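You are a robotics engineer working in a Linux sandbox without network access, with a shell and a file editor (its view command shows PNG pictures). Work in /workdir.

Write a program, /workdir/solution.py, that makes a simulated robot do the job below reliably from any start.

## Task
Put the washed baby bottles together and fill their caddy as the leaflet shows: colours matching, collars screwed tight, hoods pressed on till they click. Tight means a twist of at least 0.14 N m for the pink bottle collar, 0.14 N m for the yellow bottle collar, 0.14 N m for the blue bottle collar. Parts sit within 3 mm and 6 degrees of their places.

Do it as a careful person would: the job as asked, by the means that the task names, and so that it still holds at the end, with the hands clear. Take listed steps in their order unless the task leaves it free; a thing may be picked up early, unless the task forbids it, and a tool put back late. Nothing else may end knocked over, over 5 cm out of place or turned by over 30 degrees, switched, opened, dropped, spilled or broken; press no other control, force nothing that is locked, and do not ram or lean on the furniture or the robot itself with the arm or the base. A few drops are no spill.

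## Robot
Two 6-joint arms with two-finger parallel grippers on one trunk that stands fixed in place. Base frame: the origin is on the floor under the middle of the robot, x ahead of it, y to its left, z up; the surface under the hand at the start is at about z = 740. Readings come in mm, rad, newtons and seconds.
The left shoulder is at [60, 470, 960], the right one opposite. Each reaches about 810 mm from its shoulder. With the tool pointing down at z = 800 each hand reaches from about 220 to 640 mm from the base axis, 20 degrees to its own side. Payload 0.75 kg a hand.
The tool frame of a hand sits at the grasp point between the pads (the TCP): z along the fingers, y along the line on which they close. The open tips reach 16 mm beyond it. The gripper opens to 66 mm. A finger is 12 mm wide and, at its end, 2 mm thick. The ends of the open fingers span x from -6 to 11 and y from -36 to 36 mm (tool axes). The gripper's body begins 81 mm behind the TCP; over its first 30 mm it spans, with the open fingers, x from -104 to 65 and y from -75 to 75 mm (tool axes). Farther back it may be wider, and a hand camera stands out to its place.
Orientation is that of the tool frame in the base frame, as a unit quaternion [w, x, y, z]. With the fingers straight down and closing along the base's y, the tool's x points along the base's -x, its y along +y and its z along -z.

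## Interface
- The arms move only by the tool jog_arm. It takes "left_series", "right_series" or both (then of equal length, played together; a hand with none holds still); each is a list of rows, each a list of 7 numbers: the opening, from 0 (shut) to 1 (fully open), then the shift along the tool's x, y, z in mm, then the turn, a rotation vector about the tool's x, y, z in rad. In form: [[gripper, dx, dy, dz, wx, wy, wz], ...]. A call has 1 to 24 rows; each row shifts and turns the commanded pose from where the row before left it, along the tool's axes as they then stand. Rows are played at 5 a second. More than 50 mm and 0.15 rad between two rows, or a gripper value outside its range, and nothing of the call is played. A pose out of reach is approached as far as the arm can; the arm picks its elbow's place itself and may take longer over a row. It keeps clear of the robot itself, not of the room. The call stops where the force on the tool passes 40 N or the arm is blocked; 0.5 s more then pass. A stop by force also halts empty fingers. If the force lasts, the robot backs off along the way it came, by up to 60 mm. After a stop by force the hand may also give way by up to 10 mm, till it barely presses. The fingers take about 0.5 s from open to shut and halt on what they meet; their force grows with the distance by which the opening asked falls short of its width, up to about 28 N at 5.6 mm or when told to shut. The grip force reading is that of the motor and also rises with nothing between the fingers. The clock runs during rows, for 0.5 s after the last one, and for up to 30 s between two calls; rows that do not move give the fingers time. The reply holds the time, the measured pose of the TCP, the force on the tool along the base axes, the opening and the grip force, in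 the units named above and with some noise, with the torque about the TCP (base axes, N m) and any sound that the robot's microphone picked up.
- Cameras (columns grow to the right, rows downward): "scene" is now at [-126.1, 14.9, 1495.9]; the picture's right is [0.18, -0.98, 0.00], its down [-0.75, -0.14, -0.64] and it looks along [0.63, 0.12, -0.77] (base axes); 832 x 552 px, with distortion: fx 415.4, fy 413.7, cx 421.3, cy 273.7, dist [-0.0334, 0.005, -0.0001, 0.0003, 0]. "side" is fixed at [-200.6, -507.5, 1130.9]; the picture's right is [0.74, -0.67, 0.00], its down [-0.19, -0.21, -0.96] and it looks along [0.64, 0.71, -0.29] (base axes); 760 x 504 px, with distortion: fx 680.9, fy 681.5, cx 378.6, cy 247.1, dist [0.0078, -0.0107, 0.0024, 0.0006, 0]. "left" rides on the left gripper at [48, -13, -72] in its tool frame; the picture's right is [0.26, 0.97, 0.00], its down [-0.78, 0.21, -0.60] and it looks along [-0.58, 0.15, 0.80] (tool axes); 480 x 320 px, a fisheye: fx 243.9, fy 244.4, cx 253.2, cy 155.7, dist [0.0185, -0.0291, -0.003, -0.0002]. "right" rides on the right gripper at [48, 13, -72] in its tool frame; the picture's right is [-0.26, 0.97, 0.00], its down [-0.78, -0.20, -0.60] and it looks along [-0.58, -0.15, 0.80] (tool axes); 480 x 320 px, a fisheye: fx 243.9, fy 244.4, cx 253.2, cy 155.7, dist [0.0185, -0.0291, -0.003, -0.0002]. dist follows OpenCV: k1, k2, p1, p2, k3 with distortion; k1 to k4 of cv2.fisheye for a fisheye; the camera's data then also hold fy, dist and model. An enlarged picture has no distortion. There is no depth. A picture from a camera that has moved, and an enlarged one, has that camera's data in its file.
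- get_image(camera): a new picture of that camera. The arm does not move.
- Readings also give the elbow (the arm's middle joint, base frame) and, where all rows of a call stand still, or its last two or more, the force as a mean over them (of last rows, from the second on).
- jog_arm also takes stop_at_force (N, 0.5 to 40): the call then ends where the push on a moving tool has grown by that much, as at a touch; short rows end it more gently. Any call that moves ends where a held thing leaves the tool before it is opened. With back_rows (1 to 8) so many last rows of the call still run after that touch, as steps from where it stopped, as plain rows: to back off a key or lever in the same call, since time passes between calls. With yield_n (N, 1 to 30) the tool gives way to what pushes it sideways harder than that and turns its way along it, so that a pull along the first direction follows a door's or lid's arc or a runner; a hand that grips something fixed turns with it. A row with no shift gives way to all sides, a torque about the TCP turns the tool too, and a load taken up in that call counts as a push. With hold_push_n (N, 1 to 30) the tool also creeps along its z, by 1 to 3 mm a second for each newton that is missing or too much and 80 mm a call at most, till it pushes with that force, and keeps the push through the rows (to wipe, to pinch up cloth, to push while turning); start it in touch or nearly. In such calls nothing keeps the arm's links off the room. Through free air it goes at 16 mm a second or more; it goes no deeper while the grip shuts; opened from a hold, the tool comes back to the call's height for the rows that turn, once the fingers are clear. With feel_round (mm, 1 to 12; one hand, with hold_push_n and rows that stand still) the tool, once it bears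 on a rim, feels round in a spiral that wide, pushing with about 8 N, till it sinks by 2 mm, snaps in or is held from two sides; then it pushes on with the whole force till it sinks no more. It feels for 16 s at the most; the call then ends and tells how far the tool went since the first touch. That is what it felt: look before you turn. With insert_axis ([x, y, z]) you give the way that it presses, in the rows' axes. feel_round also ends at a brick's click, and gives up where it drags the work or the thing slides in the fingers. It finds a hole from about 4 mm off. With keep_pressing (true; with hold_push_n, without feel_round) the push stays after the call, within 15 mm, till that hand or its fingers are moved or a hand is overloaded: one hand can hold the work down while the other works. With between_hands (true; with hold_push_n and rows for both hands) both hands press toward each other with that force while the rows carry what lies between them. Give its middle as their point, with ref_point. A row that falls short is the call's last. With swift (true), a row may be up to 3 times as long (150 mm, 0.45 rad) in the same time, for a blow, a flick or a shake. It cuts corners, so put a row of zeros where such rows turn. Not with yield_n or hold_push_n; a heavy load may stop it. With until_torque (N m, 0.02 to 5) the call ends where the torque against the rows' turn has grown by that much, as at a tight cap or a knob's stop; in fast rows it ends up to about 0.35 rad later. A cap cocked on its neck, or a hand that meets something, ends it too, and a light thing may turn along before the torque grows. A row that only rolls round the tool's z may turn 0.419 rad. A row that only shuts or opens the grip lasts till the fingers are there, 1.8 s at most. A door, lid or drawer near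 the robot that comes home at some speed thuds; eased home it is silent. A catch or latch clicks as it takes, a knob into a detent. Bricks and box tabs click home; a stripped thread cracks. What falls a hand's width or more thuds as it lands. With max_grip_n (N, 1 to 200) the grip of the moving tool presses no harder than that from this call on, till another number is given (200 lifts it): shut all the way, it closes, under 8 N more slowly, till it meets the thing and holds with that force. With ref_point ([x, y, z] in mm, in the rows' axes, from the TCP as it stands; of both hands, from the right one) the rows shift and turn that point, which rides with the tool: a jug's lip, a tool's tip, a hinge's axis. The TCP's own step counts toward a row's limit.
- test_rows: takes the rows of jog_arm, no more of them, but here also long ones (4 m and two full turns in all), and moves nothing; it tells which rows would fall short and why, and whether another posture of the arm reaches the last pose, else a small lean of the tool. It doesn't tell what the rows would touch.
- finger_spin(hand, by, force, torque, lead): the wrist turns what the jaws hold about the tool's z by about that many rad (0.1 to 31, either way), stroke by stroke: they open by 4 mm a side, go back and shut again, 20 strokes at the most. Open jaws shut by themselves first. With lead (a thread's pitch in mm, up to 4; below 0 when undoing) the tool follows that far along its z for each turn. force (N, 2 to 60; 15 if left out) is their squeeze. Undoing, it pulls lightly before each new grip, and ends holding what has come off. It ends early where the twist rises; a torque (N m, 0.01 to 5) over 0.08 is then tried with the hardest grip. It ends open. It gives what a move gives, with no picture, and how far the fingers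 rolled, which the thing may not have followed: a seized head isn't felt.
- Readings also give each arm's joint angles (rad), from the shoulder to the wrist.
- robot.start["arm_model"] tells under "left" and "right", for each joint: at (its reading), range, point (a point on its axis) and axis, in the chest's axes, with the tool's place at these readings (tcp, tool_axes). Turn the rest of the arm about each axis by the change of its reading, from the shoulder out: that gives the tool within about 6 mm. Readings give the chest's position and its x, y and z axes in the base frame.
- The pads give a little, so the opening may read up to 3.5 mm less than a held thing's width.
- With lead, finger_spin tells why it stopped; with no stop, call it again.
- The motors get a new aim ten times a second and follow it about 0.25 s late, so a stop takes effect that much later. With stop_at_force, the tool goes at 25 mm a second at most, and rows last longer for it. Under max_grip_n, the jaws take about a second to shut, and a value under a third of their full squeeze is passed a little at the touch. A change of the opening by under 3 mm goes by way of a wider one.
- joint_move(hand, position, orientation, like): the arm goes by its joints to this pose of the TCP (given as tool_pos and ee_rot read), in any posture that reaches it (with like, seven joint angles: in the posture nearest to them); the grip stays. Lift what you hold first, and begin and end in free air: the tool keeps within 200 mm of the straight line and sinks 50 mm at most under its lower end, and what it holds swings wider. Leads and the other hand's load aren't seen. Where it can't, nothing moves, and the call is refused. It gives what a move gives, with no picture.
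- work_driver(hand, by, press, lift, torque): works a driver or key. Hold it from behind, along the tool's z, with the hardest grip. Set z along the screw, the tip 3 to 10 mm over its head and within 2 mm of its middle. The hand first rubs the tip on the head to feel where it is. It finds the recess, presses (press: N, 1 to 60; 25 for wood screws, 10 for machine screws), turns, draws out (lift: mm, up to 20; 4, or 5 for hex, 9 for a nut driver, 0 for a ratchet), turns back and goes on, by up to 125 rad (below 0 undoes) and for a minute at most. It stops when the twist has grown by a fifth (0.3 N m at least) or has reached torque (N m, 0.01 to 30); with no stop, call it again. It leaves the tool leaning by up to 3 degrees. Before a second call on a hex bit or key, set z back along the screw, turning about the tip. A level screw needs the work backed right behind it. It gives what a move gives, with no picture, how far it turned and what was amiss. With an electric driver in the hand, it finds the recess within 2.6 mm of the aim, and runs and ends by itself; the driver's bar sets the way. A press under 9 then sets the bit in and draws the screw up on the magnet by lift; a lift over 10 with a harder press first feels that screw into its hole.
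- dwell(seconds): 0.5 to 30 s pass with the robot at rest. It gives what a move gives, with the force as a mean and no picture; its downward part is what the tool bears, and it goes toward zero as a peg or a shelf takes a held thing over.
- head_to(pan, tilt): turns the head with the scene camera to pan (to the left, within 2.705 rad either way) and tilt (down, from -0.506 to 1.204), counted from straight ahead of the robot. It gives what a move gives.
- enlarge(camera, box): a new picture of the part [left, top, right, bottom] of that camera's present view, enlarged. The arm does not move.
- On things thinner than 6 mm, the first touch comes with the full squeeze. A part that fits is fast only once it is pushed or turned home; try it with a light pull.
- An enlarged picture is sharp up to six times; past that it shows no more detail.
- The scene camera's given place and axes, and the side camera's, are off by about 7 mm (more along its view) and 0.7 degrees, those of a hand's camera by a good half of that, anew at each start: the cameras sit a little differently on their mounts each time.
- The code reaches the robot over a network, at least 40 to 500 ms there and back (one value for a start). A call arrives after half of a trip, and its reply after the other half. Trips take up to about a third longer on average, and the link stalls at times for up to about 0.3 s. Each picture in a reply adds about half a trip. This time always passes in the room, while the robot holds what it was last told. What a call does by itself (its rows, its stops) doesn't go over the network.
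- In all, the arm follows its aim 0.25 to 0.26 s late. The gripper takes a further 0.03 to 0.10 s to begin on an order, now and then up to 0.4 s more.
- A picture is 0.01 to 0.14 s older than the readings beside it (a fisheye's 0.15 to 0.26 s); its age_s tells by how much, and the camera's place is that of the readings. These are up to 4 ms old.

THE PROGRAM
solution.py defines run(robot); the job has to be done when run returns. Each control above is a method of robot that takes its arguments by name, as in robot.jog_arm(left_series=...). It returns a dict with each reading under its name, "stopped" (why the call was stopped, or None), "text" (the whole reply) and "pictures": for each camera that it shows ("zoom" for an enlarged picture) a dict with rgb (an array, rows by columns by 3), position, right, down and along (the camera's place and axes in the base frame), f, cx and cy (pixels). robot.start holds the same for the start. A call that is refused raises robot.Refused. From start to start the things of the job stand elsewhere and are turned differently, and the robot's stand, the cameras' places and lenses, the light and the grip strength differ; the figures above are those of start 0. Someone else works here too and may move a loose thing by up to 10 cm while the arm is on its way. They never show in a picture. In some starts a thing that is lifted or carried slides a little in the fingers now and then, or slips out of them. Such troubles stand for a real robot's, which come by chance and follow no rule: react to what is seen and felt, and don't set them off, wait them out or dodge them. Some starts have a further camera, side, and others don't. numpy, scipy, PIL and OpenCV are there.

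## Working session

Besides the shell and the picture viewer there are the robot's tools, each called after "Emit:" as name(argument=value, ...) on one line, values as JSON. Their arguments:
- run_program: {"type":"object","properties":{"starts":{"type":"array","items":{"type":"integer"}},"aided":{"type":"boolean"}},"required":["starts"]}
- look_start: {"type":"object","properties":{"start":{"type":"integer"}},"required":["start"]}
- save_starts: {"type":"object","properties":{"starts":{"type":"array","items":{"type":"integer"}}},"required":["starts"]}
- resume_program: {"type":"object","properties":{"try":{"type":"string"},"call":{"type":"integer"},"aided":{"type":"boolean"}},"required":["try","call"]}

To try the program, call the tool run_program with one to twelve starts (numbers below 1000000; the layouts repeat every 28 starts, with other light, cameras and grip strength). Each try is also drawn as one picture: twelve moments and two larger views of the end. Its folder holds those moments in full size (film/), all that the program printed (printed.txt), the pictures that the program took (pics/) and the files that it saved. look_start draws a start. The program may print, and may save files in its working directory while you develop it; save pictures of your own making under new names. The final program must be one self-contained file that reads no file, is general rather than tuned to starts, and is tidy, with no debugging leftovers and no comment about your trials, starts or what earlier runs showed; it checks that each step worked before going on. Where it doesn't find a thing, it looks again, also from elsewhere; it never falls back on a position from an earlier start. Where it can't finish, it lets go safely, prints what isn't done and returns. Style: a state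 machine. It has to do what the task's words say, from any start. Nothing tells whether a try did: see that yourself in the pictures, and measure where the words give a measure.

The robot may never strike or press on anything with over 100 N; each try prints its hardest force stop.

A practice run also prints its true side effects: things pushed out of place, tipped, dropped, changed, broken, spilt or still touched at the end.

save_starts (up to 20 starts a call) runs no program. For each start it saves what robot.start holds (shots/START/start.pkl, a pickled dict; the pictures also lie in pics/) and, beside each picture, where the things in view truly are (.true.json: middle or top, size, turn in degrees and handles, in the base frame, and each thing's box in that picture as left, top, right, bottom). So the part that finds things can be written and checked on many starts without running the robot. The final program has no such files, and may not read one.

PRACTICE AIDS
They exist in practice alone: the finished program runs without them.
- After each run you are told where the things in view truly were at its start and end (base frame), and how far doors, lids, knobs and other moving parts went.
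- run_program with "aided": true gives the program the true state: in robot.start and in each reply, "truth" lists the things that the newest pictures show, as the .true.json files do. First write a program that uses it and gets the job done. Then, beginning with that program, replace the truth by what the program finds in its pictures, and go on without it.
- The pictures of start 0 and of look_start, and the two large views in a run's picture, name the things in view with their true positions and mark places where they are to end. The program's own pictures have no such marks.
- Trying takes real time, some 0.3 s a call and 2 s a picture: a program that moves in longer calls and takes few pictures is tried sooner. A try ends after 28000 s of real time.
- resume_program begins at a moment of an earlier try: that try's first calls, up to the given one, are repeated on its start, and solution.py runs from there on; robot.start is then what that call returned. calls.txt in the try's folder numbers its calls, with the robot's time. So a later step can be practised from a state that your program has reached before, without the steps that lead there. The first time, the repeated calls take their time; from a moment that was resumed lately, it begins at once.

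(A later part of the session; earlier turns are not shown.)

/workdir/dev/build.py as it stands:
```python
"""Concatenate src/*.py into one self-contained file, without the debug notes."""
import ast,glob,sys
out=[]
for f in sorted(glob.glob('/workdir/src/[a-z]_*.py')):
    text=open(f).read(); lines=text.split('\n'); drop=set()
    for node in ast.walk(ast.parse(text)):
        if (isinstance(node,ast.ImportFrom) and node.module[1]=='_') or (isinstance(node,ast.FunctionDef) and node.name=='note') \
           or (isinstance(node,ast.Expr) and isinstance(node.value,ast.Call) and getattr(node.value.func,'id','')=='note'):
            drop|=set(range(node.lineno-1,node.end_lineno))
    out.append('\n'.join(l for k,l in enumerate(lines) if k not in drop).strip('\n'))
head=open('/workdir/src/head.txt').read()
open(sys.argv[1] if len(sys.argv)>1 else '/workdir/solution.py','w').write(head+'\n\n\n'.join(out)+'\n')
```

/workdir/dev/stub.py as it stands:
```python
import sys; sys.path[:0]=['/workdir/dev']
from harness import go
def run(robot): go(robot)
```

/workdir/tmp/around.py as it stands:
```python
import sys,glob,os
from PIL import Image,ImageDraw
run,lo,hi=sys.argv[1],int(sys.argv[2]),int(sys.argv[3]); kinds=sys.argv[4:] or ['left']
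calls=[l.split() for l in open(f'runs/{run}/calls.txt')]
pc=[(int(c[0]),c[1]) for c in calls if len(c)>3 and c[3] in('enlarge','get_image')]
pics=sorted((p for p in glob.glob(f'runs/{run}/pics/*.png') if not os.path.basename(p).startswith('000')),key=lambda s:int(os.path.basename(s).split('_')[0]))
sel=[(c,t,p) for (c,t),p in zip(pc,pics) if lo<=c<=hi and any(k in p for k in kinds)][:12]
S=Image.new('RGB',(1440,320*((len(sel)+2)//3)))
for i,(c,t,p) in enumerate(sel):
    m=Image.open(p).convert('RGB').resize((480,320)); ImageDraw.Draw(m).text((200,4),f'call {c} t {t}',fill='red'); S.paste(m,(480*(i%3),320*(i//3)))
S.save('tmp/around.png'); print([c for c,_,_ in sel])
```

View /workdir/tmp/around.png

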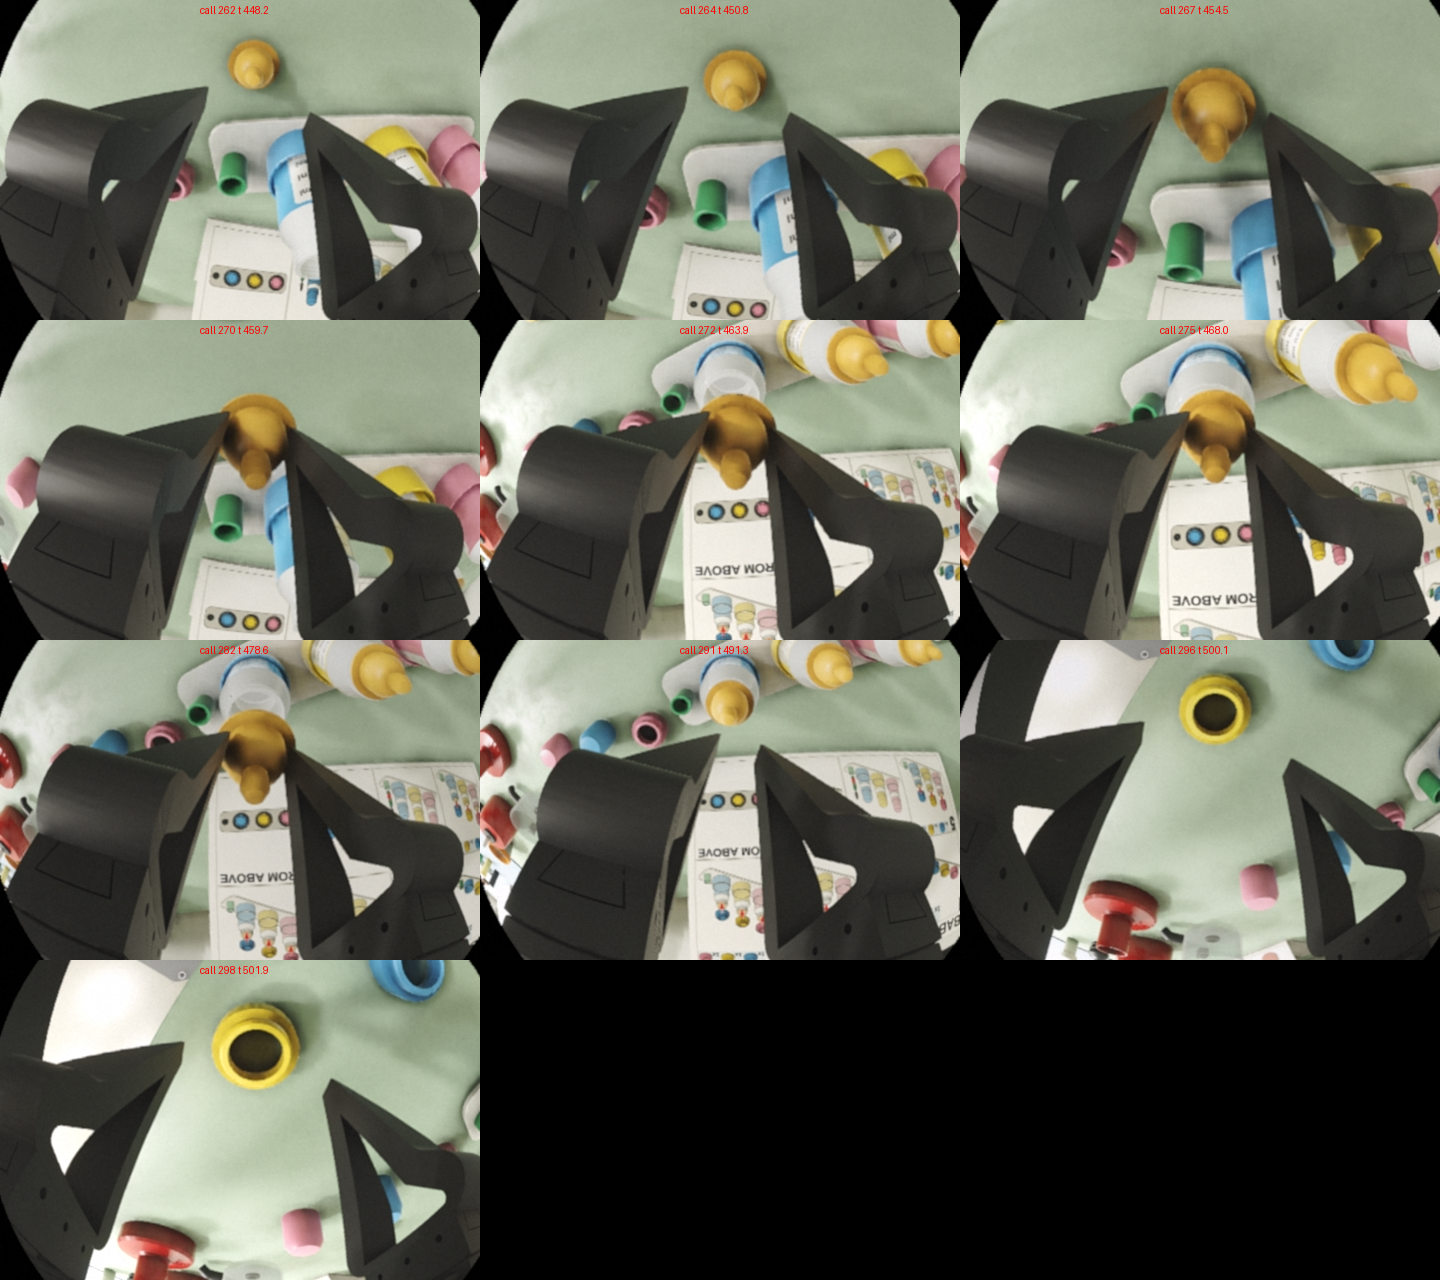

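```bash
cd /workdir; for b in 021 022 023 033; do for f in runs/${b}_*/printed.txt; do s=${f%/*}; grep -v 'All is done' $f | sed "s#^#${s#runs/}: #" | cut -c1-130; done; done; cat tmp/slides.py | head -30
```

```text
021_start101: PLACE: the pink collar has shifted
021_start103: PICK: the teat has shifted
021_start103: PICK: the teat is not where it was
021_start105: PLACE: the yellow collar has shifted
021_start106: PLACE: the yellow bottle has shifted
021_start106: PICK: the teat is not where it was
021_start107: PICK: the blue hood is not where it was
021_start108: PICK: the yellow collar has shifted
021_start108: PICK: the yellow collar is not where it was
021_start110: PLACE: the blue collar has shifted
021_start111: PLACE: the teat has shifted
022_start118: PICK: the blue collar is not where it was
022_start120: TURN_OVER: the yellow bottle has shifted
022_start123: TURN_OVER: the blue bottle has shifted
023_start124: PICK: the pink collar is not where it was
023_start125: PICK: the yellow bottle has shifted
023_start127: PICK: the teat is not where it was
023_start250001: PICK: the pink collar is not where it was
023_start333340: PLACE: the blue collar has shifted
033_start200: PICK: the blue collar is not where it was
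033_start201: HAND_BACK: the blue bottle has shifted
033_start203: HAND_ACROSS: the blue bottle has shifted
033_start203: PLACE: the blue collar has shifted
033_start204: PICK: the teat is not where it was
033_start205: PLACE: the teat has shifted
033_start205: PLACE: the left arm was stopped: stopped in row 2 (left hand): the held thing left the tool; the commanded pose is n
033_start205: The teat has slipped out of the hand.
033_start205: PLACE: the pink collar has shifted
033_start208: PICK: the blue hood is not where it was
import re,sys,numpy as np
for f in sys.argv[1:]:
    st=None; last=None; out=[]; lastT={}
    for i,l in enumerate(open(f)):
        m=re.match(r"\s+== (\w+) \('(\w+)', '(\w+)'",l)
        if m: st=m.groups()
        m=re.match(r"  truth (\w+) \[(.*?)\] tilt (\d+) vs (\d+) err \[(.*?)\] rel \[(.*?)\] m([\d.]+)(?: \(array\(\[(.*?)\]\), array\(\[(.*?)\]\))?",l)
        if not m: continue
        if m[1]=='hand':
            p=np.array(m[8].split(','),float); z=np.array(m[9].split(','),float); e=np.array(m[5].split(),float)
            if last and last[0]==st[1:] and np.linalg.norm(z-last[2])<0.8 and (np.linalg.norm(p-last[1])>2.5 or np.linalg.norm(z-last[2])>0.06 or abs(e[2]-last[3][2])>3): out.append(f'  L{i+1} {st} {last[1]}->{p} z {last[2]}->{z} errz {last[3][2]}->{e[2]} m{m[7]}')
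            last=(st[1:],p,z,e)
        else:
            last=None
            if m[1] in('table','board') and np.hypot(*np.array(m[5].split(),float)[:2])>14: out.append(f'  L{i+1} {st} moved err {m[5]} now {m[2]}')
    print(f); print('\n'.join(out))
```

Emit:
run_program(starts=[212,213,214,215,216,217,218,219,220,221,222,223], aided=false)

```text
start 212: the program ran to its end; ended at 1130 s after 668 calls; force stops 0; side effects: none; picture: runs/034_start212/film.png
truly, at the start (base frame, mm): pink baby bottle middle [469.0, 469.0, 800.0], turned 79.0 degrees; bottle teat middle [361.0, 272.0, 760.0], turned 114.0 degrees; yellow baby bottle middle [552.0, 453.0, 800.0], turned 149.0 degrees; bottle teat middle [356.0, 171.0, 760.0], turned 103.0 degrees; blue baby bottle middle [385.0, 484.0, 800.0], turned -141.0 degrees; bottle teat middle [314.0, 103.0, 760.0], turned 105.0 degrees; teat brush middle [541.0, 392.0, 805.0], turned 79.0 degrees; pink bottle collar middle [516.0, -38.0, 751.0], turned 73.0 degrees; pink bottle hood middle [468.0, -123.0, 762.0], turned 87.0 degrees; yellow bottle collar middle [353.0, 13.0, 751.0], turned 98.0 degrees; yellow bottle hood middle [545.0, -135.0, 762.0], turned 78.0 degrees; blue bottle collar middle [433.0, -44.0, 751.0], turned 89.0 degrees; blue bottle hood middle [370.0, -138.0, 762.0], turned 95.0 degrees; bottle drying board middle [465.0, 449.0, 765.0], turned -101.0 degrees; baby bottle caddy middle [495.0, 175.0, 760.0], turned -90.0 degrees; baby bottle leaflet middle [701.0, 49.0, 873.0], turned -86.0 degrees
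truly, at the end (base frame, mm): pink baby bottle middle [495.0, 280.0, 801.0], turned 42.0 degrees; bottle teat middle [495.0, 110.0, 870.0], turned -27.0 degrees; yellow baby bottle middle [495.0, 195.0, 801.0], turned -16.0 degrees; bottle teat middle [495.0, 196.0, 870.0], turned 71.0 degrees; blue baby bottle middle [495.0, 110.0, 801.0], turned 137.0 degrees; bottle teat middle [496.0, 280.0, 870.0], turned 100.0 degrees; teat brush middle [496.0, 49.0, 806.0], turned 124.0 degrees; pink bottle collar middle [495.0, 280.0, 854.0], turned 158.0 degrees; pink bottle hood middle [495.0, 280.0, 880.0], turned 136.0 degrees; yellow bottle collar middle [495.0, 195.0, 854.0], turned 173.0 degrees; yellow bottle hood middle [495.0, 195.0, 880.0], turned 123.0 degrees; blue bottle collar middle [495.0, 110.0, 854.0], turned 44.0 degrees; blue bottle hood middle [495.0, 110.0, 880.0], turned 125.0 degrees; juicer lid middle [350.0, -355.0, 782.0], turned 90.0 degrees; juicer motor middle [470.0, -525.0, 802.0], turned -90.0 degrees; bottle drying board middle [465.0, 449.0, 765.0], turned -101.0 degrees
All is done.

start 213: the program ran to its end; ended at 1237 s after 678 calls; force stops 0; side effects: none; picture: runs/034_start213/film.png
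truly, at the start (base frame, mm): pink baby bottle middle [435.0, 450.0, 800.0], turned 101.0 degrees; bottle teat middle [301.0, 224.0, 760.0], turned 77.0 degrees; yellow baby bottle middle [518.0, 466.0, 800.0], turned 171.0 degrees; bottle teat middle [374.0, 238.0, 760.0], turned 69.0 degrees; blue baby bottle middle [351.0, 433.0, 800.0], turned -119.0 degrees; bottle teat middle [383.0, 53.0, 760.0], turned 60.0 degrees; teat brush middle [530.0, 406.0, 805.0], turned 101.0 degrees; pink bottle collar middle [588.0, 23.0, 751.0], turned 104.0 degrees; pink bottle hood middle [448.0, -136.0, 762.0], turned 116.0 degrees; yellow bottle collar middle [337.0, -38.0, 751.0], turned 67.0 degrees; yellow bottle hood middle [572.0, -163.0, 762.0], turned 78.0 degrees; blue bottle collar middle [512.0, -57.0, 751.0], turned 107.0 degrees; blue bottle hood middle [369.0, -157.0, 762.0], turned 97.0 degrees; bottle drying board middle [439.0, 430.0, 765.0], turned -79.0 degrees; baby bottle caddy middle [495.0, 175.0, 760.0], turned -90.0 degrees; juicer lid middle [350.0, -355.0, 782.0], turned 90.0 degrees
truly, at the end (base frame, mm): pink baby bottle middle [495.0, 279.0, 801.0], turned -58.0 degrees; bottle teat middle [494.0, 279.0, 870.0], turned -7.0 degrees; yellow baby bottle middle [494.0, 194.0, 801.0], turned -77.0 degrees; bottle teat middle [495.0, 195.0, 870.0], turned 67.0 degrees; blue baby bottle middle [495.0, 110.0, 801.0], turned -135.0 degrees; bottle teat middle [494.0, 110.0, 870.0], turned 38.0 degrees; teat brush middle [496.0, 49.0, 806.0], turned 125.0 degrees; pink bottle collar middle [495.0, 279.0, 854.0], turned 115.0 degrees; pink bottle hood middle [495.0, 279.0, 880.0], turned 165.0 degrees; yellow bottle collar middle [494.0, 194.0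, 854.0], turned 163.0 degrees; yellow bottle hood middle [494.0, 194.0, 880.0], turned 124.0 degrees; blue bottle collar middle [495.0, 110.0, 854.0], turned -157.0 degrees; blue bottle hood middle [495.0, 110.0, 880.0], turned 136.0 degrees; juicer lid middle [350.0, -355.0, 782.0], turned 90.0 degrees; bottle drying board middle [439.0, 430.0, 765.0], turned -79.0 degrees; juicer motor middle [470.0, -525.0, 802.0], turned -90.0 degrees
All is done.

start 214: the program ran to its end; ended at 1128 s after 653 calls; force stops 0; side effects: none; picture: runs/034_start214/film.png
truly, at the start (base frame, mm): pink baby bottle middle [407.0, 496.0, 800.0], turned 68.0 degrees; bottle teat middle [387.0, 299.0, 760.0], turned 120.0 degrees; yellow baby bottle middle [486.0, 464.0, 800.0], turned 138.0 degrees; bottle teat middle [387.0, 231.0, 760.0], turned 97.0 degrees; blue baby bottle middle [328.0, 527.0, 800.0], turned -152.0 degrees; bottle teat middle [362.0, 164.0, 760.0], turned 120.0 degrees; teat brush middle [463.0, 407.0, 805.0], turned 68.0 degrees; pink bottle collar middle [531.0, -36.0, 751.0], turned 101.0 degrees; pink bottle hood middle [464.0, -145.0, 762.0], turned 63.0 degrees; yellow bottle collar middle [292.0, -31.0, 751.0], turned 112.0 degrees; yellow bottle hood middle [636.0, -12.0, 762.0], turned 90.0 degrees; blue bottle collar middle [390.0, 16.0, 751.0], turned 55.0 degrees; blue bottle hood middle [316.0, -111.0, 762.0], turned 75.0 degrees; bottle drying board middle [400.0, 477.0, 765.0], turned -112.0 degrees; baby bottle caddy middle [495.0, 175.0, 760.0], turned -90.0 degrees; juicer lid middle [350.0, -355.0, 782.0], turned 90.0 degrees
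truly, at the end (base frame, mm): pink baby bottle middle [494.0, 280.0, 801.0], turned 48.0 degrees; bottle teat middle [493.0, 194.0, 870.0], turned 90.0 degrees; yellow baby bottle middle [494.0, 195.0, 801.0], turned -10.0 degrees; bottle teat middle [495.0, 111.0, 870.0], turned 76.0 degrees; blue baby bottle middle [495.0, 111.0, 801.0], turned -89.0 degrees; bottle teat middle [495.0, 280.0, 870.0], turned 104.0 degrees; teat brush middle [497.0, 49.0, 806.0], turned 102.0 degrees; pink bottle collar middle [494.0, 280.0, 854.0], turned -164.0 degrees; pink bottle hood middle [494.0, 280.0, 880.0], turned 113.0 degrees; yellow bottle collar middle [494.0, 195.0, 854.0], turned -173.0 degrees; yellow bottle hood middle [494.0, 195.0, 880.0], turned 137.0 degrees; blue bottle collar middle [495.0, 111.0, 854.0], turned 121.0 degrees; blue bottle hood middle [495.0, 111.0, 880.0], turned 106.0 degrees; juicer lid middle [350.0, -355.0, 782.0], turned 90.0 degrees; bottle drying board middle [399.0, 477.0, 765.0], turned -112.0 degrees; juicer motor middle [470.0, -525.0, 802.0], turned -90.0 degrees
PICK: the yellow collar is not where it was
All is done.

start 215: the program ran to its end; ended at 1045 s after 593 calls; force stops 0; side effects: none; picture: runs/034_start215/film.png
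truly, at the start (base frame, mm): pink baby bottle middle [507.0, 431.0, 800.0], turned 92.0 degrees; bottle teat middle [314.0, 277.0, 760.0], turned 81.0 degrees; yellow baby bottle middle [592.0, 435.0, 800.0], turned 162.0 degrees; bottle teat middle [412.0, 282.0, 760.0], turned 71.0 degrees; blue baby bottle middle [422.0, 428.0, 800.0], turned -128.0 degrees; bottle teat middle [304.0, 190.0, 760.0], turned 116.0 degrees; teat brush middle [594.0, 373.0, 805.0], turned 92.0 degrees; pink bottle collar middle [645.0, -41.0, 751.0], turned 53.0 degrees; pink bottle hood middle [528.0, -61.0, 762.0], turned 83.0 degrees; yellow bottle collar middle [332.0, -5.0, 751.0], turned 80.0 degrees; yellow bottle hood middle [623.0, -156.0, 762.0], turned 66.0 degrees; blue bottle collar middle [434.0, -37.0, 751.0], turned 98.0 degrees; blue bottle hood middle [298.0, -74.0, 762.0], turned 99.0 degrees; bottle drying board middle [507.0, 411.0, 765.0], turned -88.0 degrees; baby bottle caddy middle [495.0, 175.0, 760.0], turned -90.0 degrees; juicer lid middle [350.0, -355.0, 782.0], turned 90.0 degrees
truly, at the end (base frame, mm): pink baby bottle middle [496.0, 280.0, 801.0], turned 60.0 degrees; bottle teat middle [494.0, 195.0, 870.0], turned -26.0 degrees; yellow baby bottle middle [494.0, 195.0, 801.0], turned -161.0 degrees; bottle teat middle [495.0, 111.0, 870.0], turned -40.0 degrees; blue baby bottle middle [494.0, 111.0, 801.0], turned 166.0 degrees; bottle teat middle [495.0, 280.0, 870.0], turned 141.0 degrees; teat brush middle [495.0, 50.0, 806.0], turned 178.0 degrees; pink bottle collar middle [700.0, -120.0, 751.0], turned 51.0 degrees; pink bottle hood middle [528.0, -61.0, 762.0], turned 83.0 degrees; yellow bottle collar middle [494.0, 195.0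, 854.0], turned 97.0 degrees; yellow bottle hood middle [494.0, 195.0, 880.0], turned 112.0 degrees; blue bottle collar middle [494.0, 111.0, 854.0], turned 110.0 degrees; blue bottle hood middle [494.0, 111.0, 880.0], turned 126.0 degrees; juicer lid middle [350.0, -355.0, 782.0], turned 90.0 degrees; juicer motor middle [470.0, -525.0, 802.0], turned -90.0 degrees; juicer auger middle [400.0, -655.0, 773.0], turned 107.0 degrees
PICK: the pink collar is not where it was
PICK: no hand can get at the pink collar
PICK: no hand can get at the pink collar
PICK: no hand can get at the pink collar
PICK: no hand can get at the pink collar
PICK: no hand can get at the pink collar
PICK: no hand can get at the pink collar
PICK: no hand can get at the pink collar
PICK: no hand can get at the pink collar
PICK: no hand can get at the pink collar
Not done: pink collar, pink hood

start 216: the program ran to its end; ended at 1256 s after 741 calls; force stops 0; side effects: none; picture: runs/034_start216/film.png
truly, at the start (base frame, mm): pink baby bottle middle [403.0, 478.0, 800.0], turned 119.0 degrees; bottle teat middle [370.0, 289.0, 760.0], turned 66.0 degrees; yellow baby bottle middle [477.0, 519.0, 800.0], turned -171.0 degrees; bottle teat middle [413.0, 171.0, 760.0], turned 83.0 degrees; blue baby bottle middle [328.0, 437.0, 800.0], turned -101.0 degrees; bottle teat middle [351.0, 179.0, 760.0], turned 78.0 degrees; teat brush middle [507.0, 465.0, 805.0], turned 119.0 degrees; pink bottle collar middle [547.0, -29.0, 751.0], turned 108.0 degrees; pink bottle hood middle [463.0, -167.0, 762.0], turned 77.0 degrees; yellow bottle collar middle [312.0, 10.0, 751.0], turned 94.0 degrees; yellow bottle hood middle [558.0, -154.0, 762.0], turned 92.0 degrees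; blue bottle collar middle [434.0, -59.0, 751.0], turned 123.0 degrees; blue bottle hood middle [355.0, -122.0, 762.0], turned 105.0 degrees; bottle drying board middle [412.0, 461.0, 765.0], turned -61.0 degrees; baby bottle caddy middle [495.0, 175.0, 760.0], turned -90.0 degrees; juicer lid middle [350.0, -355.0, 782.0], turned 90.0 degrees
truly, at the end (base frame, mm): pink baby bottle middle [495.0, 279.0, 801.0], turned 24.0 degrees; bottle teat middle [497.0, 195.0, 870.0], turned -38.0 degrees; yellow baby bottle middle [496.0, 195.0, 801.0], turned -165.0 degrees; bottle teat middle [495.0, 111.0, 870.0], turned -35.0 degrees; blue baby bottle middle [495.0, 110.0, 801.0], turned 121.0 degrees; bottle teat middle [495.0, 280.0, 870.0], turned 85.0 degrees; teat brush middle [497.0, 49.0, 806.0], turned 126.0 degrees; pink bottle collar middle [495.0, 279.0, 854.0], turned -125.0 degrees; pink bottle hood middle [495.0, 279.0, 880.0], turned 132.0 degrees; yellow bottle collar middle [496.0, 195.0, 854.0], turned 106.0 degrees; yellow bottle hood middle [496.0, 195.0, 880.0], turned 139.0 degrees; blue bottle collar middle [495.0, 110.0, 854.0], turned 123.0 degrees; blue bottle hood middle [495.0, 110.0, 880.0], turned 136.0 degrees; juicer lid middle [350.0, -355.0, 782.0], turned 90.0 degrees; bottle drying board middle [413.0, 461.0, 765.0], turned -61.0 degrees; juicer motor middle [470.0, -525.0, 802.0], turned -90.0 degrees
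PLACE: the teat has shifted
All is done.

start 217: the program ran to its end; ended at 1235 s after 631 calls; force stops 0; side effects: none; picture: runs/034_start217/film.png
truly, at the start (base frame, mm): pink baby bottle middle [525.0, 508.0, 800.0], turned 64.0 degrees; bottle teat middle [292.0, 212.0, 760.0], turned 71.0 degrees; yellow baby bottle middle [602.0, 472.0, 800.0], turned 134.0 degrees; bottle teat middle [402.0, 221.0, 760.0], turned 85.0 degrees; blue baby bottle middle [449.0, 545.0, 800.0], turned -156.0 degrees; bottle teat middle [387.0, 130.0, 760.0], turned 79.0 degrees; teat brush middle [575.0, 416.0, 805.0], turned 64.0 degrees; pink bottle collar middle [618.0, 65.0, 751.0], turned 96.0 degrees; pink bottle hood middle [434.0, -100.0, 762.0], turned 100.0 degrees; yellow bottle collar middle [306.0, -37.0, 751.0], turned 71.0 degrees; yellow bottle hood middle [618.0, -68.0, 762.0], turned 77.0 degrees; blue bottle collar middle [386.0, 42.0, 751.0], turned 82.0 degrees; blue bottle hood middle [348.0, -160.0, 762.0], turned 113.0 degrees; baby bottle caddy middle [495.0, 175.0, 760.0], turned -90.0 degrees; bottle drying board middle [517.0, 490.0, 765.0], turned -116.0 degrees; juicer lid middle [350.0, -355.0, 782.0], turned 90.0 degrees
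truly, at the end (base frame, mm): pink baby bottle middle [493.0, 281.0, 801.0], turned 73.0 degrees; bottle teat middle [493.0, 280.0, 870.0], turned 69.0 degrees; yellow baby bottle middle [493.0, 195.0, 801.0], turned -13.0 degrees; bottle teat middle [493.0, 109.0, 870.0], turned 47.0 degrees; blue baby bottle middle [493.0, 109.0, 801.0], turned -117.0 degrees; bottle teat middle [492.0, 195.0, 870.0], turned 56.0 degrees; teat brush middle [492.0, 50.0, 806.0], turned 106.0 degrees; pink bottle collar middle [493.0, 281.0, 854.0], turned 173.0 degrees; pink bottle hood middle [493.0, 281.0, 880.0], turned 144.0 degrees; yellow bottle collar middle [493.0, 195.0, 854.0], turned 157.0 degrees; yellow bottle hood middle [493.0, 195.0, 880.0], turned 117.0 degrees; blue bottle collar middle [493.0, 109.0, 854.0], turned 128.0 degrees; blue bottle hood middle [493.0, 109.0, 880.0], turned 149.0 degrees; juicer lid middle [350.0, -355.0, 782.0], turned 90.0 degrees; juicer motor middle [470.0, -525.0, 802.0], turned -90.0 degrees; juicer auger middle [400.0, -655.0, 773.0], turned 107.0 degrees
All is done.

start 218: the program ran to its end; ended at 1426 s after 778 calls; force stops 0; side effects: none; picture: runs/034_start218/film.png
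truly, at the start (base frame, mm): pink baby bottle middle [442.0, 479.0, 800.0], turned 96.0 degrees; bottle teat middle [373.0, 298.0, 760.0], turned 120.0 degrees; yellow baby bottle middle [527.0, 487.0, 800.0], turned 166.0 degrees; bottle teat middle [406.0, 173.0, 760.0], turned 111.0 degrees; blue baby bottle middle [358.0, 471.0, 800.0], turned -124.0 degrees; bottle teat middle [347.0, 62.0, 760.0], turned 97.0 degrees; teat brush middle [533.0, 426.0, 805.0], turned 96.0 degrees; pink bottle collar middle [595.0, -22.0, 751.0], turned 77.0 degrees; pink bottle hood middle [443.0, -148.0, 762.0], turned 75.0 degrees; yellow bottle collar middle [317.0, -22.0, 751.0], turned 92.0 degrees; yellow bottle hood middle [526.0, -136.0, 762.0], turned 101.0 degrees; blue bottle collar middle [386.0, -64.0, 751.0], turned 75.0 degrees; blue bottle hood middle [367.0, -138.0, 762.0], turned 100.0 degrees; bottle drying board middle [444.0, 459.0, 765.0], turned -84.0 degrees; baby bottle caddy middle [495.0, 175.0, 760.0], turned -90.0 degrees; juicer lid middle [350.0, -355.0, 782.0], turned 90.0 degrees
truly, at the end (base frame, mm): pink baby bottle middle [495.0, 281.0, 801.0], turned 10.0 degrees; bottle teat middle [493.0, 197.0, 870.0], turned 113.0 degrees; yellow baby bottle middle [494.0, 197.0, 801.0], turned -71.0 degrees; bottle teat middle [492.0, 112.0, 870.0], turned 0.0 degrees; blue baby bottle middle [492.0, 112.0, 801.0], turned 165.0 degrees; bottle teat middle [494.0, 281.0, 870.0], turned 77.0 degrees; teat brush middle [387.0, 5.0, 747.0], turned -103.0 degrees; pink bottle collar middle [495.0, 281.0, 854.0], turned 177.0 degrees; pink bottle hood middle [495.0, 281.0, 880.0], turned 122.0 degrees; yellow bottle collar middle [494.0, 197.0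, 854.0], turned -171.0 degrees; yellow bottle hood middle [494.0, 197.0, 880.0], turned 146.0 degrees; blue bottle collar middle [492.0, 112.0, 854.0], turned 84.0 degrees; blue bottle hood middle [492.0, 112.0, 880.0], turned 133.0 degrees; juicer lid middle [350.0, -355.0, 782.0], turned 90.0 degrees; juicer motor middle [470.0, -525.0, 802.0], turned -90.0 degrees; bottle drying board middle [444.0, 460.0, 765.0], turned -84.0 degrees
PLACE: joint_move was refused: it found no way there; nothing moved
PLACE: joint_move was refused: it found no way there; nothing moved
PLACE: joint_move was refused: it found no way there; nothing moved
PLACE: joint_move was refused: it found no way there; nothing moved
PLACE: joint_move was refused: it found no way there; nothing moved
PICK: the brush has shifted
PICK: the brush has shifted
PICK: the brush has shifted
PICK: the brush has shifted
PICK: the brush has shifted
Not done: brush

start 219: the program ran to its end; ended at 1430 s after 711 calls; force stops 0; side effects: none; picture: runs/034_start219/film.png
truly, at the start (base frame, mm): pink baby bottle middle [442.0, 481.0, 800.0], turned 100.0 degrees; bottle teat middle [383.0, 273.0, 760.0], turned 95.0 degrees; yellow baby bottle middle [525.0, 495.0, 800.0], turned 170.0 degrees; bottle teat middle [361.0, 184.0, 760.0], turned 123.0 degrees; blue baby bottle middle [358.0, 466.0, 800.0], turned -120.0 degrees; bottle teat middle [404.0, 111.0, 760.0], turned 87.0 degrees; teat brush middle [536.0, 434.0, 805.0], turned 100.0 degrees; pink bottle collar middle [566.0, -24.0, 751.0], turned 123.0 degrees; pink bottle hood middle [397.0, -38.0, 762.0], turned 101.0 degrees; yellow bottle collar middle [303.0, 44.0, 751.0], turned 78.0 degrees; yellow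 bottle hood middle [680.0, -83.0, 762.0], turned 117.0 degrees; blue bottle collar middle [478.0, -23.0, 751.0], turned 100.0 degrees; blue bottle hood middle [356.0, -123.0, 762.0], turned 74.0 degrees; bottle drying board middle [445.0, 461.0, 765.0], turned -80.0 degrees; baby bottle caddy middle [495.0, 175.0, 760.0], turned -90.0 degrees; baby bottle leaflet middle [736.0, 236.0, 873.0], turned -84.0 degrees
truly, at the end (base frame, mm): pink baby bottle middle [493.0, 281.0, 801.0], turned -18.0 degrees; bottle teat middle [492.0, 195.0, 870.0], turned -14.0 degrees; yellow baby bottle middle [493.0, 196.0, 801.0], turned -87.0 degrees; bottle teat middle [493.0, 282.0, 870.0], turned 67.0 degrees; blue baby bottle middle [493.0, 111.0, 801.0], turned 148.0 degrees; bottle teat middle [492.0, 111.0, 870.0], turned -23.0 degrees; teat brush middle [494.0, 50.0, 806.0], turned 122.0 degrees; pink bottle collar middle [493.0, 281.0, 854.0], turned -173.0 degrees; pink bottle hood middle [493.0, 281.0, 880.0], turned 137.0 degrees; yellow bottle collar middle [493.0, 196.0, 854.0], turned 156.0 degrees; yellow bottle hood middle [493.0, 196.0, 880.0], turned 170.0 degrees; blue bottle collar middle [493.0, 111.0, 854.0], turned 180.0 degrees; blue bottle hood middle [493.0, 111.0, 880.0], turned 110.0 degrees; juicer lid middle [350.0, -355.0, 782.0], turned 90.0 degrees; bottle drying board middle [445.0, 461.0, 765.0], turned -80.0 degrees; juicer motor middle [470.0, -525.0, 802.0], turned -90.0 degrees
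PICK: the blue collar is not where it was
All is done.

start 220: the program ran to its end; ended at 1274 s after 712 calls; force stops 0; side effects: none; picture: runs/034_start220/film.png
truly, at the start (base frame, mm): pink baby bottle middle [420.0, 488.0, 800.0], turned 102.0 degrees; bottle teat middle [345.0, 310.0, 760.0], turned 93.0 degrees; yellow baby bottle middle [503.0, 505.0, 800.0], turned 172.0 degrees; bottle teat middle [359.0, 190.0, 760.0], turned 67.0 degrees; blue baby bottle middle [337.0, 471.0, 800.0], turned -118.0 degrees; bottle teat middle [332.0, 122.0, 760.0], turned 101.0 degrees; teat brush middle [516.0, 445.0, 805.0], turned 102.0 degrees; pink bottle collar middle [554.0, -55.0, 751.0], turned 93.0 degrees; pink bottle hood middle [446.0, -165.0, 762.0], turned 93.0 degrees; yellow bottle collar middle [342.0, -60.0, 751.0], turned 76.0 degrees; yellow bottle hood middle [623.0, -139.0, 762.0], turned 111.0 degrees; blue bottle collar middle [459.0, -17.0, 751.0], turned 65.0 degrees; blue bottle hood middle [364.0, -154.0, 762.0], turned 65.0 degrees; bottle drying board middle [424.0, 468.0, 765.0], turned -78.0 degrees; baby bottle caddy middle [495.0, 175.0, 760.0], turned -90.0 degrees; juicer lid middle [350.0, -355.0, 782.0], turned 90.0 degrees
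truly, at the end (base frame, mm): pink baby bottle middle [495.0, 279.0, 801.0], turned 36.0 degrees; bottle teat middle [493.0, 195.0, 870.0], turned 61.0 degrees; yellow baby bottle middle [494.0, 194.0, 801.0], turned -77.0 degrees; bottle teat middle [494.0, 110.0, 870.0], turned 5.0 degrees; blue baby bottle middle [493.0, 110.0, 801.0], turned -173.0 degrees; bottle teat middle [495.0, 279.0, 870.0], turned 107.0 degrees; teat brush middle [494.0, 49.0, 806.0], turned 126.0 degrees; pink bottle collar middle [495.0, 279.0, 854.0], turned -149.0 degrees; pink bottle hood middle [495.0, 279.0, 880.0], turned 148.0 degrees; yellow bottle collar middle [494.0, 194.0, 854.0], turned 162.0 degrees; yellow bottle hood middle [494.0, 194.0, 880.0], turned 158.0 degrees; blue bottle collar middle [493.0, 110.0, 854.0], turned 102.0 degrees; blue bottle hood middle [493.0, 110.0, 880.0], turned 103.0 degrees; juicer lid middle [350.0, -355.0, 782.0], turned 90.0 degrees; juicer motor middle [470.0, -525.0, 802.0], turned -90.0 degrees; bottle drying board middle [423.0, 469.0, 765.0], turned -78.0 degrees
PLACE: the teat has shifted
PICK: the teat is not where it was
All is done.

start 221: the program ran to its end; ended at 1287 s after 697 calls; force stops 0; side effects: none; picture: runs/034_start221/film.png
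truly, at the start (base frame, mm): pink baby bottle middle [470.0, 450.0, 800.0], turned 79.0 degrees; bottle teat middle [336.0, 258.0, 760.0], turned 77.0 degrees; yellow baby bottle middle [554.0, 434.0, 800.0], turned 149.0 degrees; bottle teat middle [410.0, 276.0, 760.0], turned 87.0 degrees; blue baby bottle middle [387.0, 465.0, 800.0], turned -141.0 degrees; bottle teat middle [327.0, 168.0, 760.0], turned 81.0 degrees; teat brush middle [542.0, 373.0, 805.0], turned 79.0 degrees; pink bottle collar middle [587.0, -26.0, 751.0], turned 100.0 degrees; pink bottle hood middle [480.0, -177.0, 762.0], turned 82.0 degrees; yellow bottle collar middle [350.0, -7.0, 751.0], turned 95.0 degrees; yellow bottle hood middle [613.0, -167.0, 762.0], turned 70.0 degrees; blue bottle collar middle [511.0, -33.0, 751.0], turned 98.0 degrees; blue bottle hood middle [392.0, -154.0, 762.0], turned 69.0 degrees; baby bottle caddy middle [495.0, 175.0, 760.0], turned -90.0 degrees; bottle drying board middle [467.0, 430.0, 765.0], turned -101.0 degrees; juicer lid middle [350.0, -355.0, 782.0], turned 90.0 degrees
truly, at the end (base frame, mm): pink baby bottle middle [495.0, 278.0, 801.0], turned 36.0 degrees; bottle teat middle [496.0, 195.0, 870.0], turned 35.0 degrees; yellow baby bottle middle [495.0, 195.0, 801.0], turned -22.0 degrees; bottle teat middle [496.0, 110.0, 870.0], turned -44.0 degrees; blue baby bottle middle [496.0, 110.0, 801.0], turned -134.0 degrees; bottle teat middle [495.0, 278.0, 870.0], turned 65.0 degrees; teat brush middle [496.0, 49.0, 806.0], turned 127.0 degrees; pink bottle collar middle [495.0, 278.0, 854.0], turned -165.0 degrees; pink bottle hood middle [495.0, 278.0, 880.0], turned 136.0 degrees; yellow bottle collar middle [495.0, 195.0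, 854.0], turned 168.0 degrees; yellow bottle hood middle [495.0, 195.0, 880.0], turned 118.0 degrees; blue bottle collar middle [496.0, 110.0, 854.0], turned 163.0 degrees; blue bottle hood middle [496.0, 110.0, 880.0], turned 103.0 degrees; juicer lid middle [350.0, -355.0, 782.0], turned 90.0 degrees; juicer motor middle [470.0, -525.0, 802.0], turned -90.0 degrees; bottle drying board middle [466.0, 430.0, 765.0], turned -101.0 degrees
All is done.

start 222: the program ran to its end; ended at 1092 s after 656 calls; force stops 0; side effects: none; picture: runs/034_start222/film.png
truly, at the start (base frame, mm): pink baby bottle middle [393.0, 496.0, 800.0], turned 107.0 degrees; bottle teat middle [280.0, 202.0, 760.0], turned 108.0 degrees; yellow baby bottle middle [474.0, 521.0, 800.0], turned 177.0 degrees; bottle teat middle [404.0, 174.0, 760.0], turned 72.0 degrees; blue baby bottle middle [312.0, 471.0, 800.0], turned -113.0 degrees; bottle teat middle [362.0, 57.0, 760.0], turned 80.0 degrees; teat brush middle [493.0, 462.0, 805.0], turned 107.0 degrees; pink bottle collar middle [520.0, -58.0, 751.0], turned 72.0 degrees; pink bottle hood middle [438.0, -121.0, 762.0], turned 108.0 degrees; yellow bottle collar middle [291.0, 50.0, 751.0], turned 84.0 degrees; yellow bottle hood middle [553.0, -134.0, 762.0], turned 64.0 degrees; blue bottle collar middle [391.0, -8.0, 751.0], turned 77.0 degrees; blue bottle hood middle [450.0, -205.0, 762.0], turned 94.0 degrees; baby bottle caddy middle [495.0, 175.0, 760.0], turned -90.0 degrees; bottle drying board middle [399.0, 477.0, 765.0], turned -73.0 degrees; juicer lid middle [350.0, -355.0, 782.0], turned 90.0 degrees
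truly, at the end (base frame, mm): pink baby bottle middle [494.0, 280.0, 801.0], turned 29.0 degrees; bottle teat middle [494.0, 281.0, 870.0], turned 112.0 degrees; yellow baby bottle middle [495.0, 195.0, 801.0], turned -74.0 degrees; bottle teat middle [494.0, 111.0, 870.0], turned 107.0 degrees; blue baby bottle middle [495.0, 111.0, 801.0], turned -152.0 degrees; bottle teat middle [495.0, 195.0, 870.0], turned 79.0 degrees; teat brush middle [495.0, 50.0, 806.0], turned 125.0 degrees; pink bottle collar middle [494.0, 280.0, 854.0], turned 158.0 degrees; pink bottle hood middle [494.0, 280.0, 880.0], turned 153.0 degrees; yellow bottle collar middle [495.0, 195.0, 854.0], turned -177.0 degrees; yellow bottle hood middle [495.0, 195.0, 880.0], turned 102.0 degrees; blue bottle collar middle [495.0, 111.0, 854.0], turned 141.0 degrees; blue bottle hood middle [495.0, 111.0, 880.0], turned 138.0 degrees; juicer lid middle [350.0, -355.0, 782.0], turned 90.0 degrees; bottle drying board middle [398.0, 477.0, 765.0], turned -73.0 degrees; juicer motor middle [470.0, -525.0, 802.0], turned -90.0 degrees
PICK: the yellow bottle is not where it was
All is done.

start 223: the program ran to its end; ended at 1185 s after 665 calls; force stops 0; side effects: none; picture: runs/034_start223/film.png
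truly, at the start (base frame, mm): pink baby bottle middle [437.0, 488.0, 800.0], turned 100.0 degrees; bottle teat middle [358.0, 333.0, 760.0], turned 88.0 degrees; yellow baby bottle middle [521.0, 503.0, 800.0], turned 170.0 degrees; bottle teat middle [371.0, 263.0, 760.0], turned 71.0 degrees; blue baby bottle middle [353.0, 474.0, 800.0], turned -120.0 degrees; bottle teat middle [368.0, 144.0, 760.0], turned 98.0 degrees; teat brush middle [531.0, 442.0, 805.0], turned 100.0 degrees; pink bottle collar middle [604.0, -60.0, 751.0], turned 94.0 degrees; pink bottle hood middle [512.0, -71.0, 762.0], turned 83.0 degrees; yellow bottle collar middle [315.0, -58.0, 751.0], turned 76.0 degrees; yellow bottle hood middle [449.0, -170.0, 762.0], turned 78.0 degrees; blue bottle collar middle [388.0, -2.0, 751.0], turned 82.0 degrees; blue bottle hood middle [346.0, -181.0, 762.0], turned 91.0 degrees; bottle drying board middle [440.0, 468.0, 765.0], turned -80.0 degrees; baby bottle caddy middle [495.0, 175.0, 760.0], turned -90.0 degrees; juicer lid middle [350.0, -355.0, 782.0], turned 90.0 degrees
truly, at the end (base frame, mm): pink baby bottle middle [495.0, 281.0, 801.0], turned 30.0 degrees; bottle teat middle [494.0, 281.0, 870.0], turned 61.0 degrees; yellow baby bottle middle [495.0, 196.0, 801.0], turned -60.0 degrees; bottle teat middle [492.0, 110.0, 870.0], turned 16.0 degrees; blue baby bottle middle [493.0, 110.0, 801.0], turned -168.0 degrees; bottle teat middle [495.0, 197.0, 870.0], turned 99.0 degrees; teat brush middle [494.0, 51.0, 806.0], turned 120.0 degrees; pink bottle collar middle [495.0, 281.0, 854.0], turned -164.0 degrees; pink bottle hood middle [495.0, 281.0, 880.0], turned 126.0 degrees; yellow bottle collar middle [495.0, 196.0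, 854.0], turned -168.0 degrees; yellow bottle hood middle [495.0, 196.0, 880.0], turned 123.0 degrees; blue bottle collar middle [493.0, 110.0, 854.0], turned 124.0 degrees; blue bottle hood middle [493.0, 110.0, 880.0], turned 127.0 degrees; juicer lid middle [350.0, -355.0, 782.0], turned 90.0 degrees; juicer motor middle [470.0, -525.0, 802.0], turned -90.0 degrees; bottle drying board middle [440.0, 469.0, 765.0], turned -80.0 degrees
PICK: the yellow bottle is not where it was
PICK: the pink collar is not where it was
All is done.
```

```bash
cd /workdir
tail -112 runs/034_start218/calls.txt | awk '{printf "%s %s %s; ",$1,$2,substr($4,1,5)}'; echo; python3 tmp/around.py 034_start218 640 700 left
```

```text
662 1219.9 jog_a; 663 1220.4 get_i; 664 1222.5 jog_a; 665 1224.3 jog_a; 666 1224.8 get_i; 667 1227.4 jog_a; 668 1229.1 jog_a; 669 1230.9 jog_a; 670 1231.3 get_i; 671 1232.6 enlar; 672 1233.1 enlar; 673 1233.5 enlar; 674 1241.1 jog_a; 675 1244.0 jog_a; 676 1244.5 get_i; 677 1246.1 jog_a; 678 1246.5 get_i; 679 1247.9 jog_a; 680 1249.6 jog_a; 681 1250.1 get_i; 682 1252.3 jog_a; 683 1254.2 jog_a; 684 1254.7 get_i; 685 1260.0 jog_a; 686 1266.9 jog_a; 687 1268.4 jog_a; 688 1270.2 jog_a; 689 1271.7 jog_a; 690 1272.0 enlar; 691 1272.4 enlar; 692 1272.8 enlar; 693 1280.7 jog_a; 694 1284.1 jog_a; 695 1285.8 jog_a; 696 1286.1 enlar; 697 1286.5 enlar; 698 1286.9 enlar; 699 1290.5 jog_a; 700 1292.2 jog_a; 701 1293.8 jog_a; 702 1294.0 enlar; 703 1294.4 enlar; 704 1294.8 enlar; 705 1302.8 jog_a; 706 1303.9 jog_a; 707 1305.7 jog_a; 708 1305.9 enlar; 709 1306.3 enlar; 710 1306.8 enlar; 711 1310.8 jog_a; 712 1312.5 jog_a; 713 1315.3 jog_a; 714 1315.6 enlar; 715 1316.0 enlar; 716 1316.4 enlar; 717 1318.8 enlar; 718 1319.3 enlar; 719 1319.7 enlar; 720 1326.6 jog_a; 721 1327.5 jog_a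; 722 1332.0 joint; 723 1332.5 get_i; 724 1334.5 jog_a; 725 1335.0 get_i; 726 1337.0 jog_a; 727 1338.7 jog_a; 728 1340.7 jog_a; 729 1341.2 get_i; 730 1342.3 enlar; 731 1342.7 enlar; 732 1343.2 enlar; 733 1347.8 jog_a; 734 1348.3 get_i; 735 1350.1 jog_a; 736 1350.6 get_i; 737 1352.6 jog_a; 738 1354.4 jog_a; 739 1354.9 get_i; 740 1357.6 jog_a; 741 1357.8 enlar; 742 1358.2 enlar; 743 1358.7 enlar; 744 1362.8 jog_a; 745 1363.2 get_i; 746 1365.6 jog_a; 747 1365.8 enlar; 748 1366.2 enlar; 749 1366.6 enlar; 750 1375.3 jog_a; 751 1378.1 jog_a; 752 1378.5 get_i; 753 1380.1 enlar; 754 1380.6 enlar; 755 1381.0 enlar; 756 1388.8 jog_a; 757 1391.6 jog_a; 758 1392.0 get_i; 759 1394.7 jog_a; 760 1395.2 get_i; 761 1397.9 jog_a; 762 1398.1 enlar; 763 1398.5 enlar; 764 1399.0 enlar; 765 1408.0 jog_a; 766 1413.5 jog_a; 767 1415.3 jog_a; 768 1415.8 get_i; 769 1417.2 enlar; 770 1417.7 enlar; 771 1418.1 enlar; 772 1425.9 jog_a; 773 1426.1 enlar; 
[644, 646, 649, 652, 655, 658, 660, 663, 666, 670, 676, 678]
```

View /workdir/runs/034_start215/film.png

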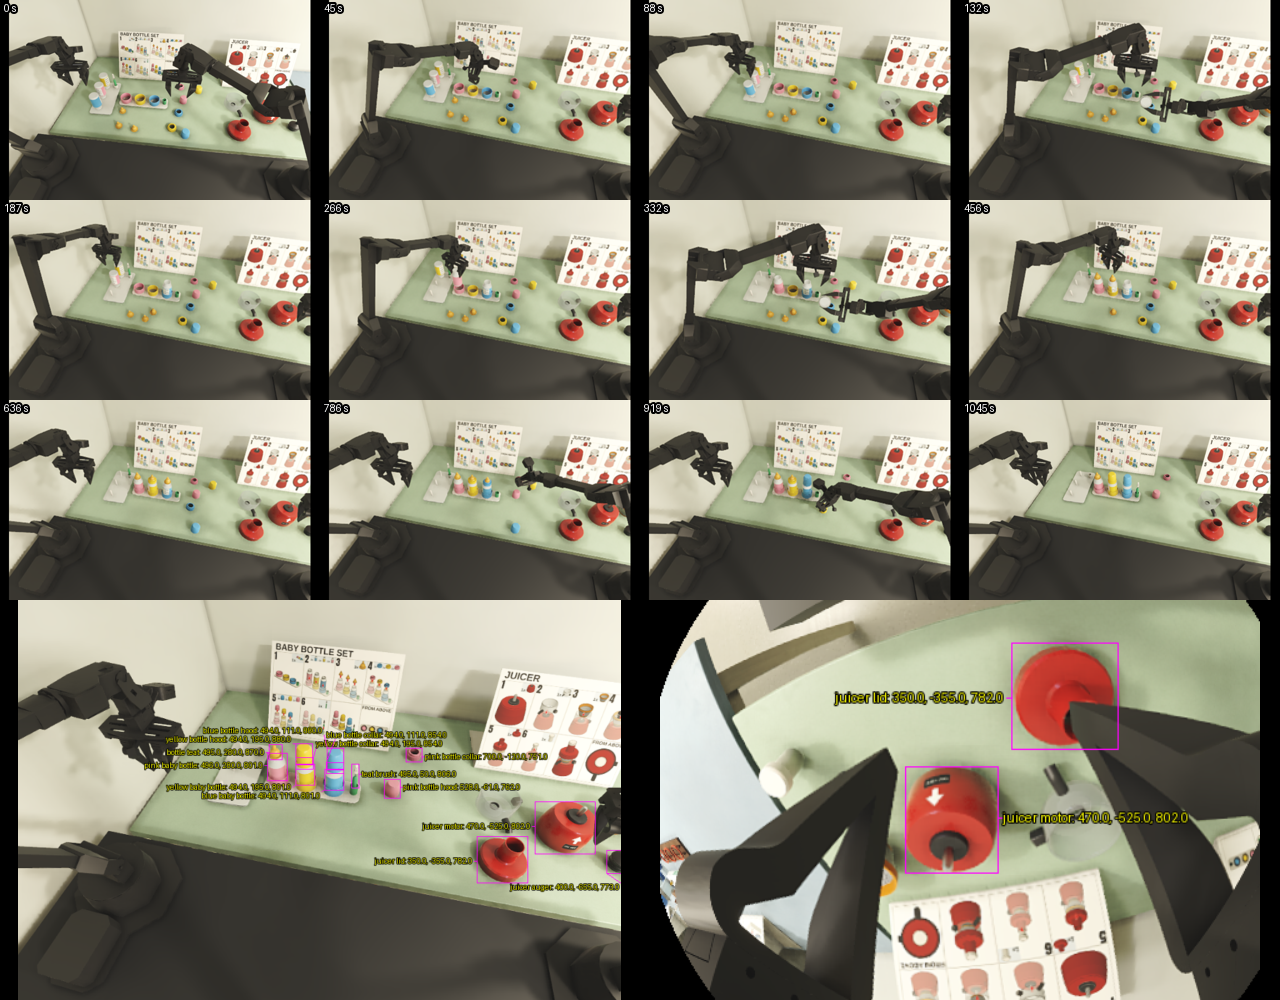

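```bash
cd /workdir; cp dev/stub.py solution.py; sed -n '/^# ---.*arm/,$p' src/a_geom.py | head -110
```

```text
(no output)
```

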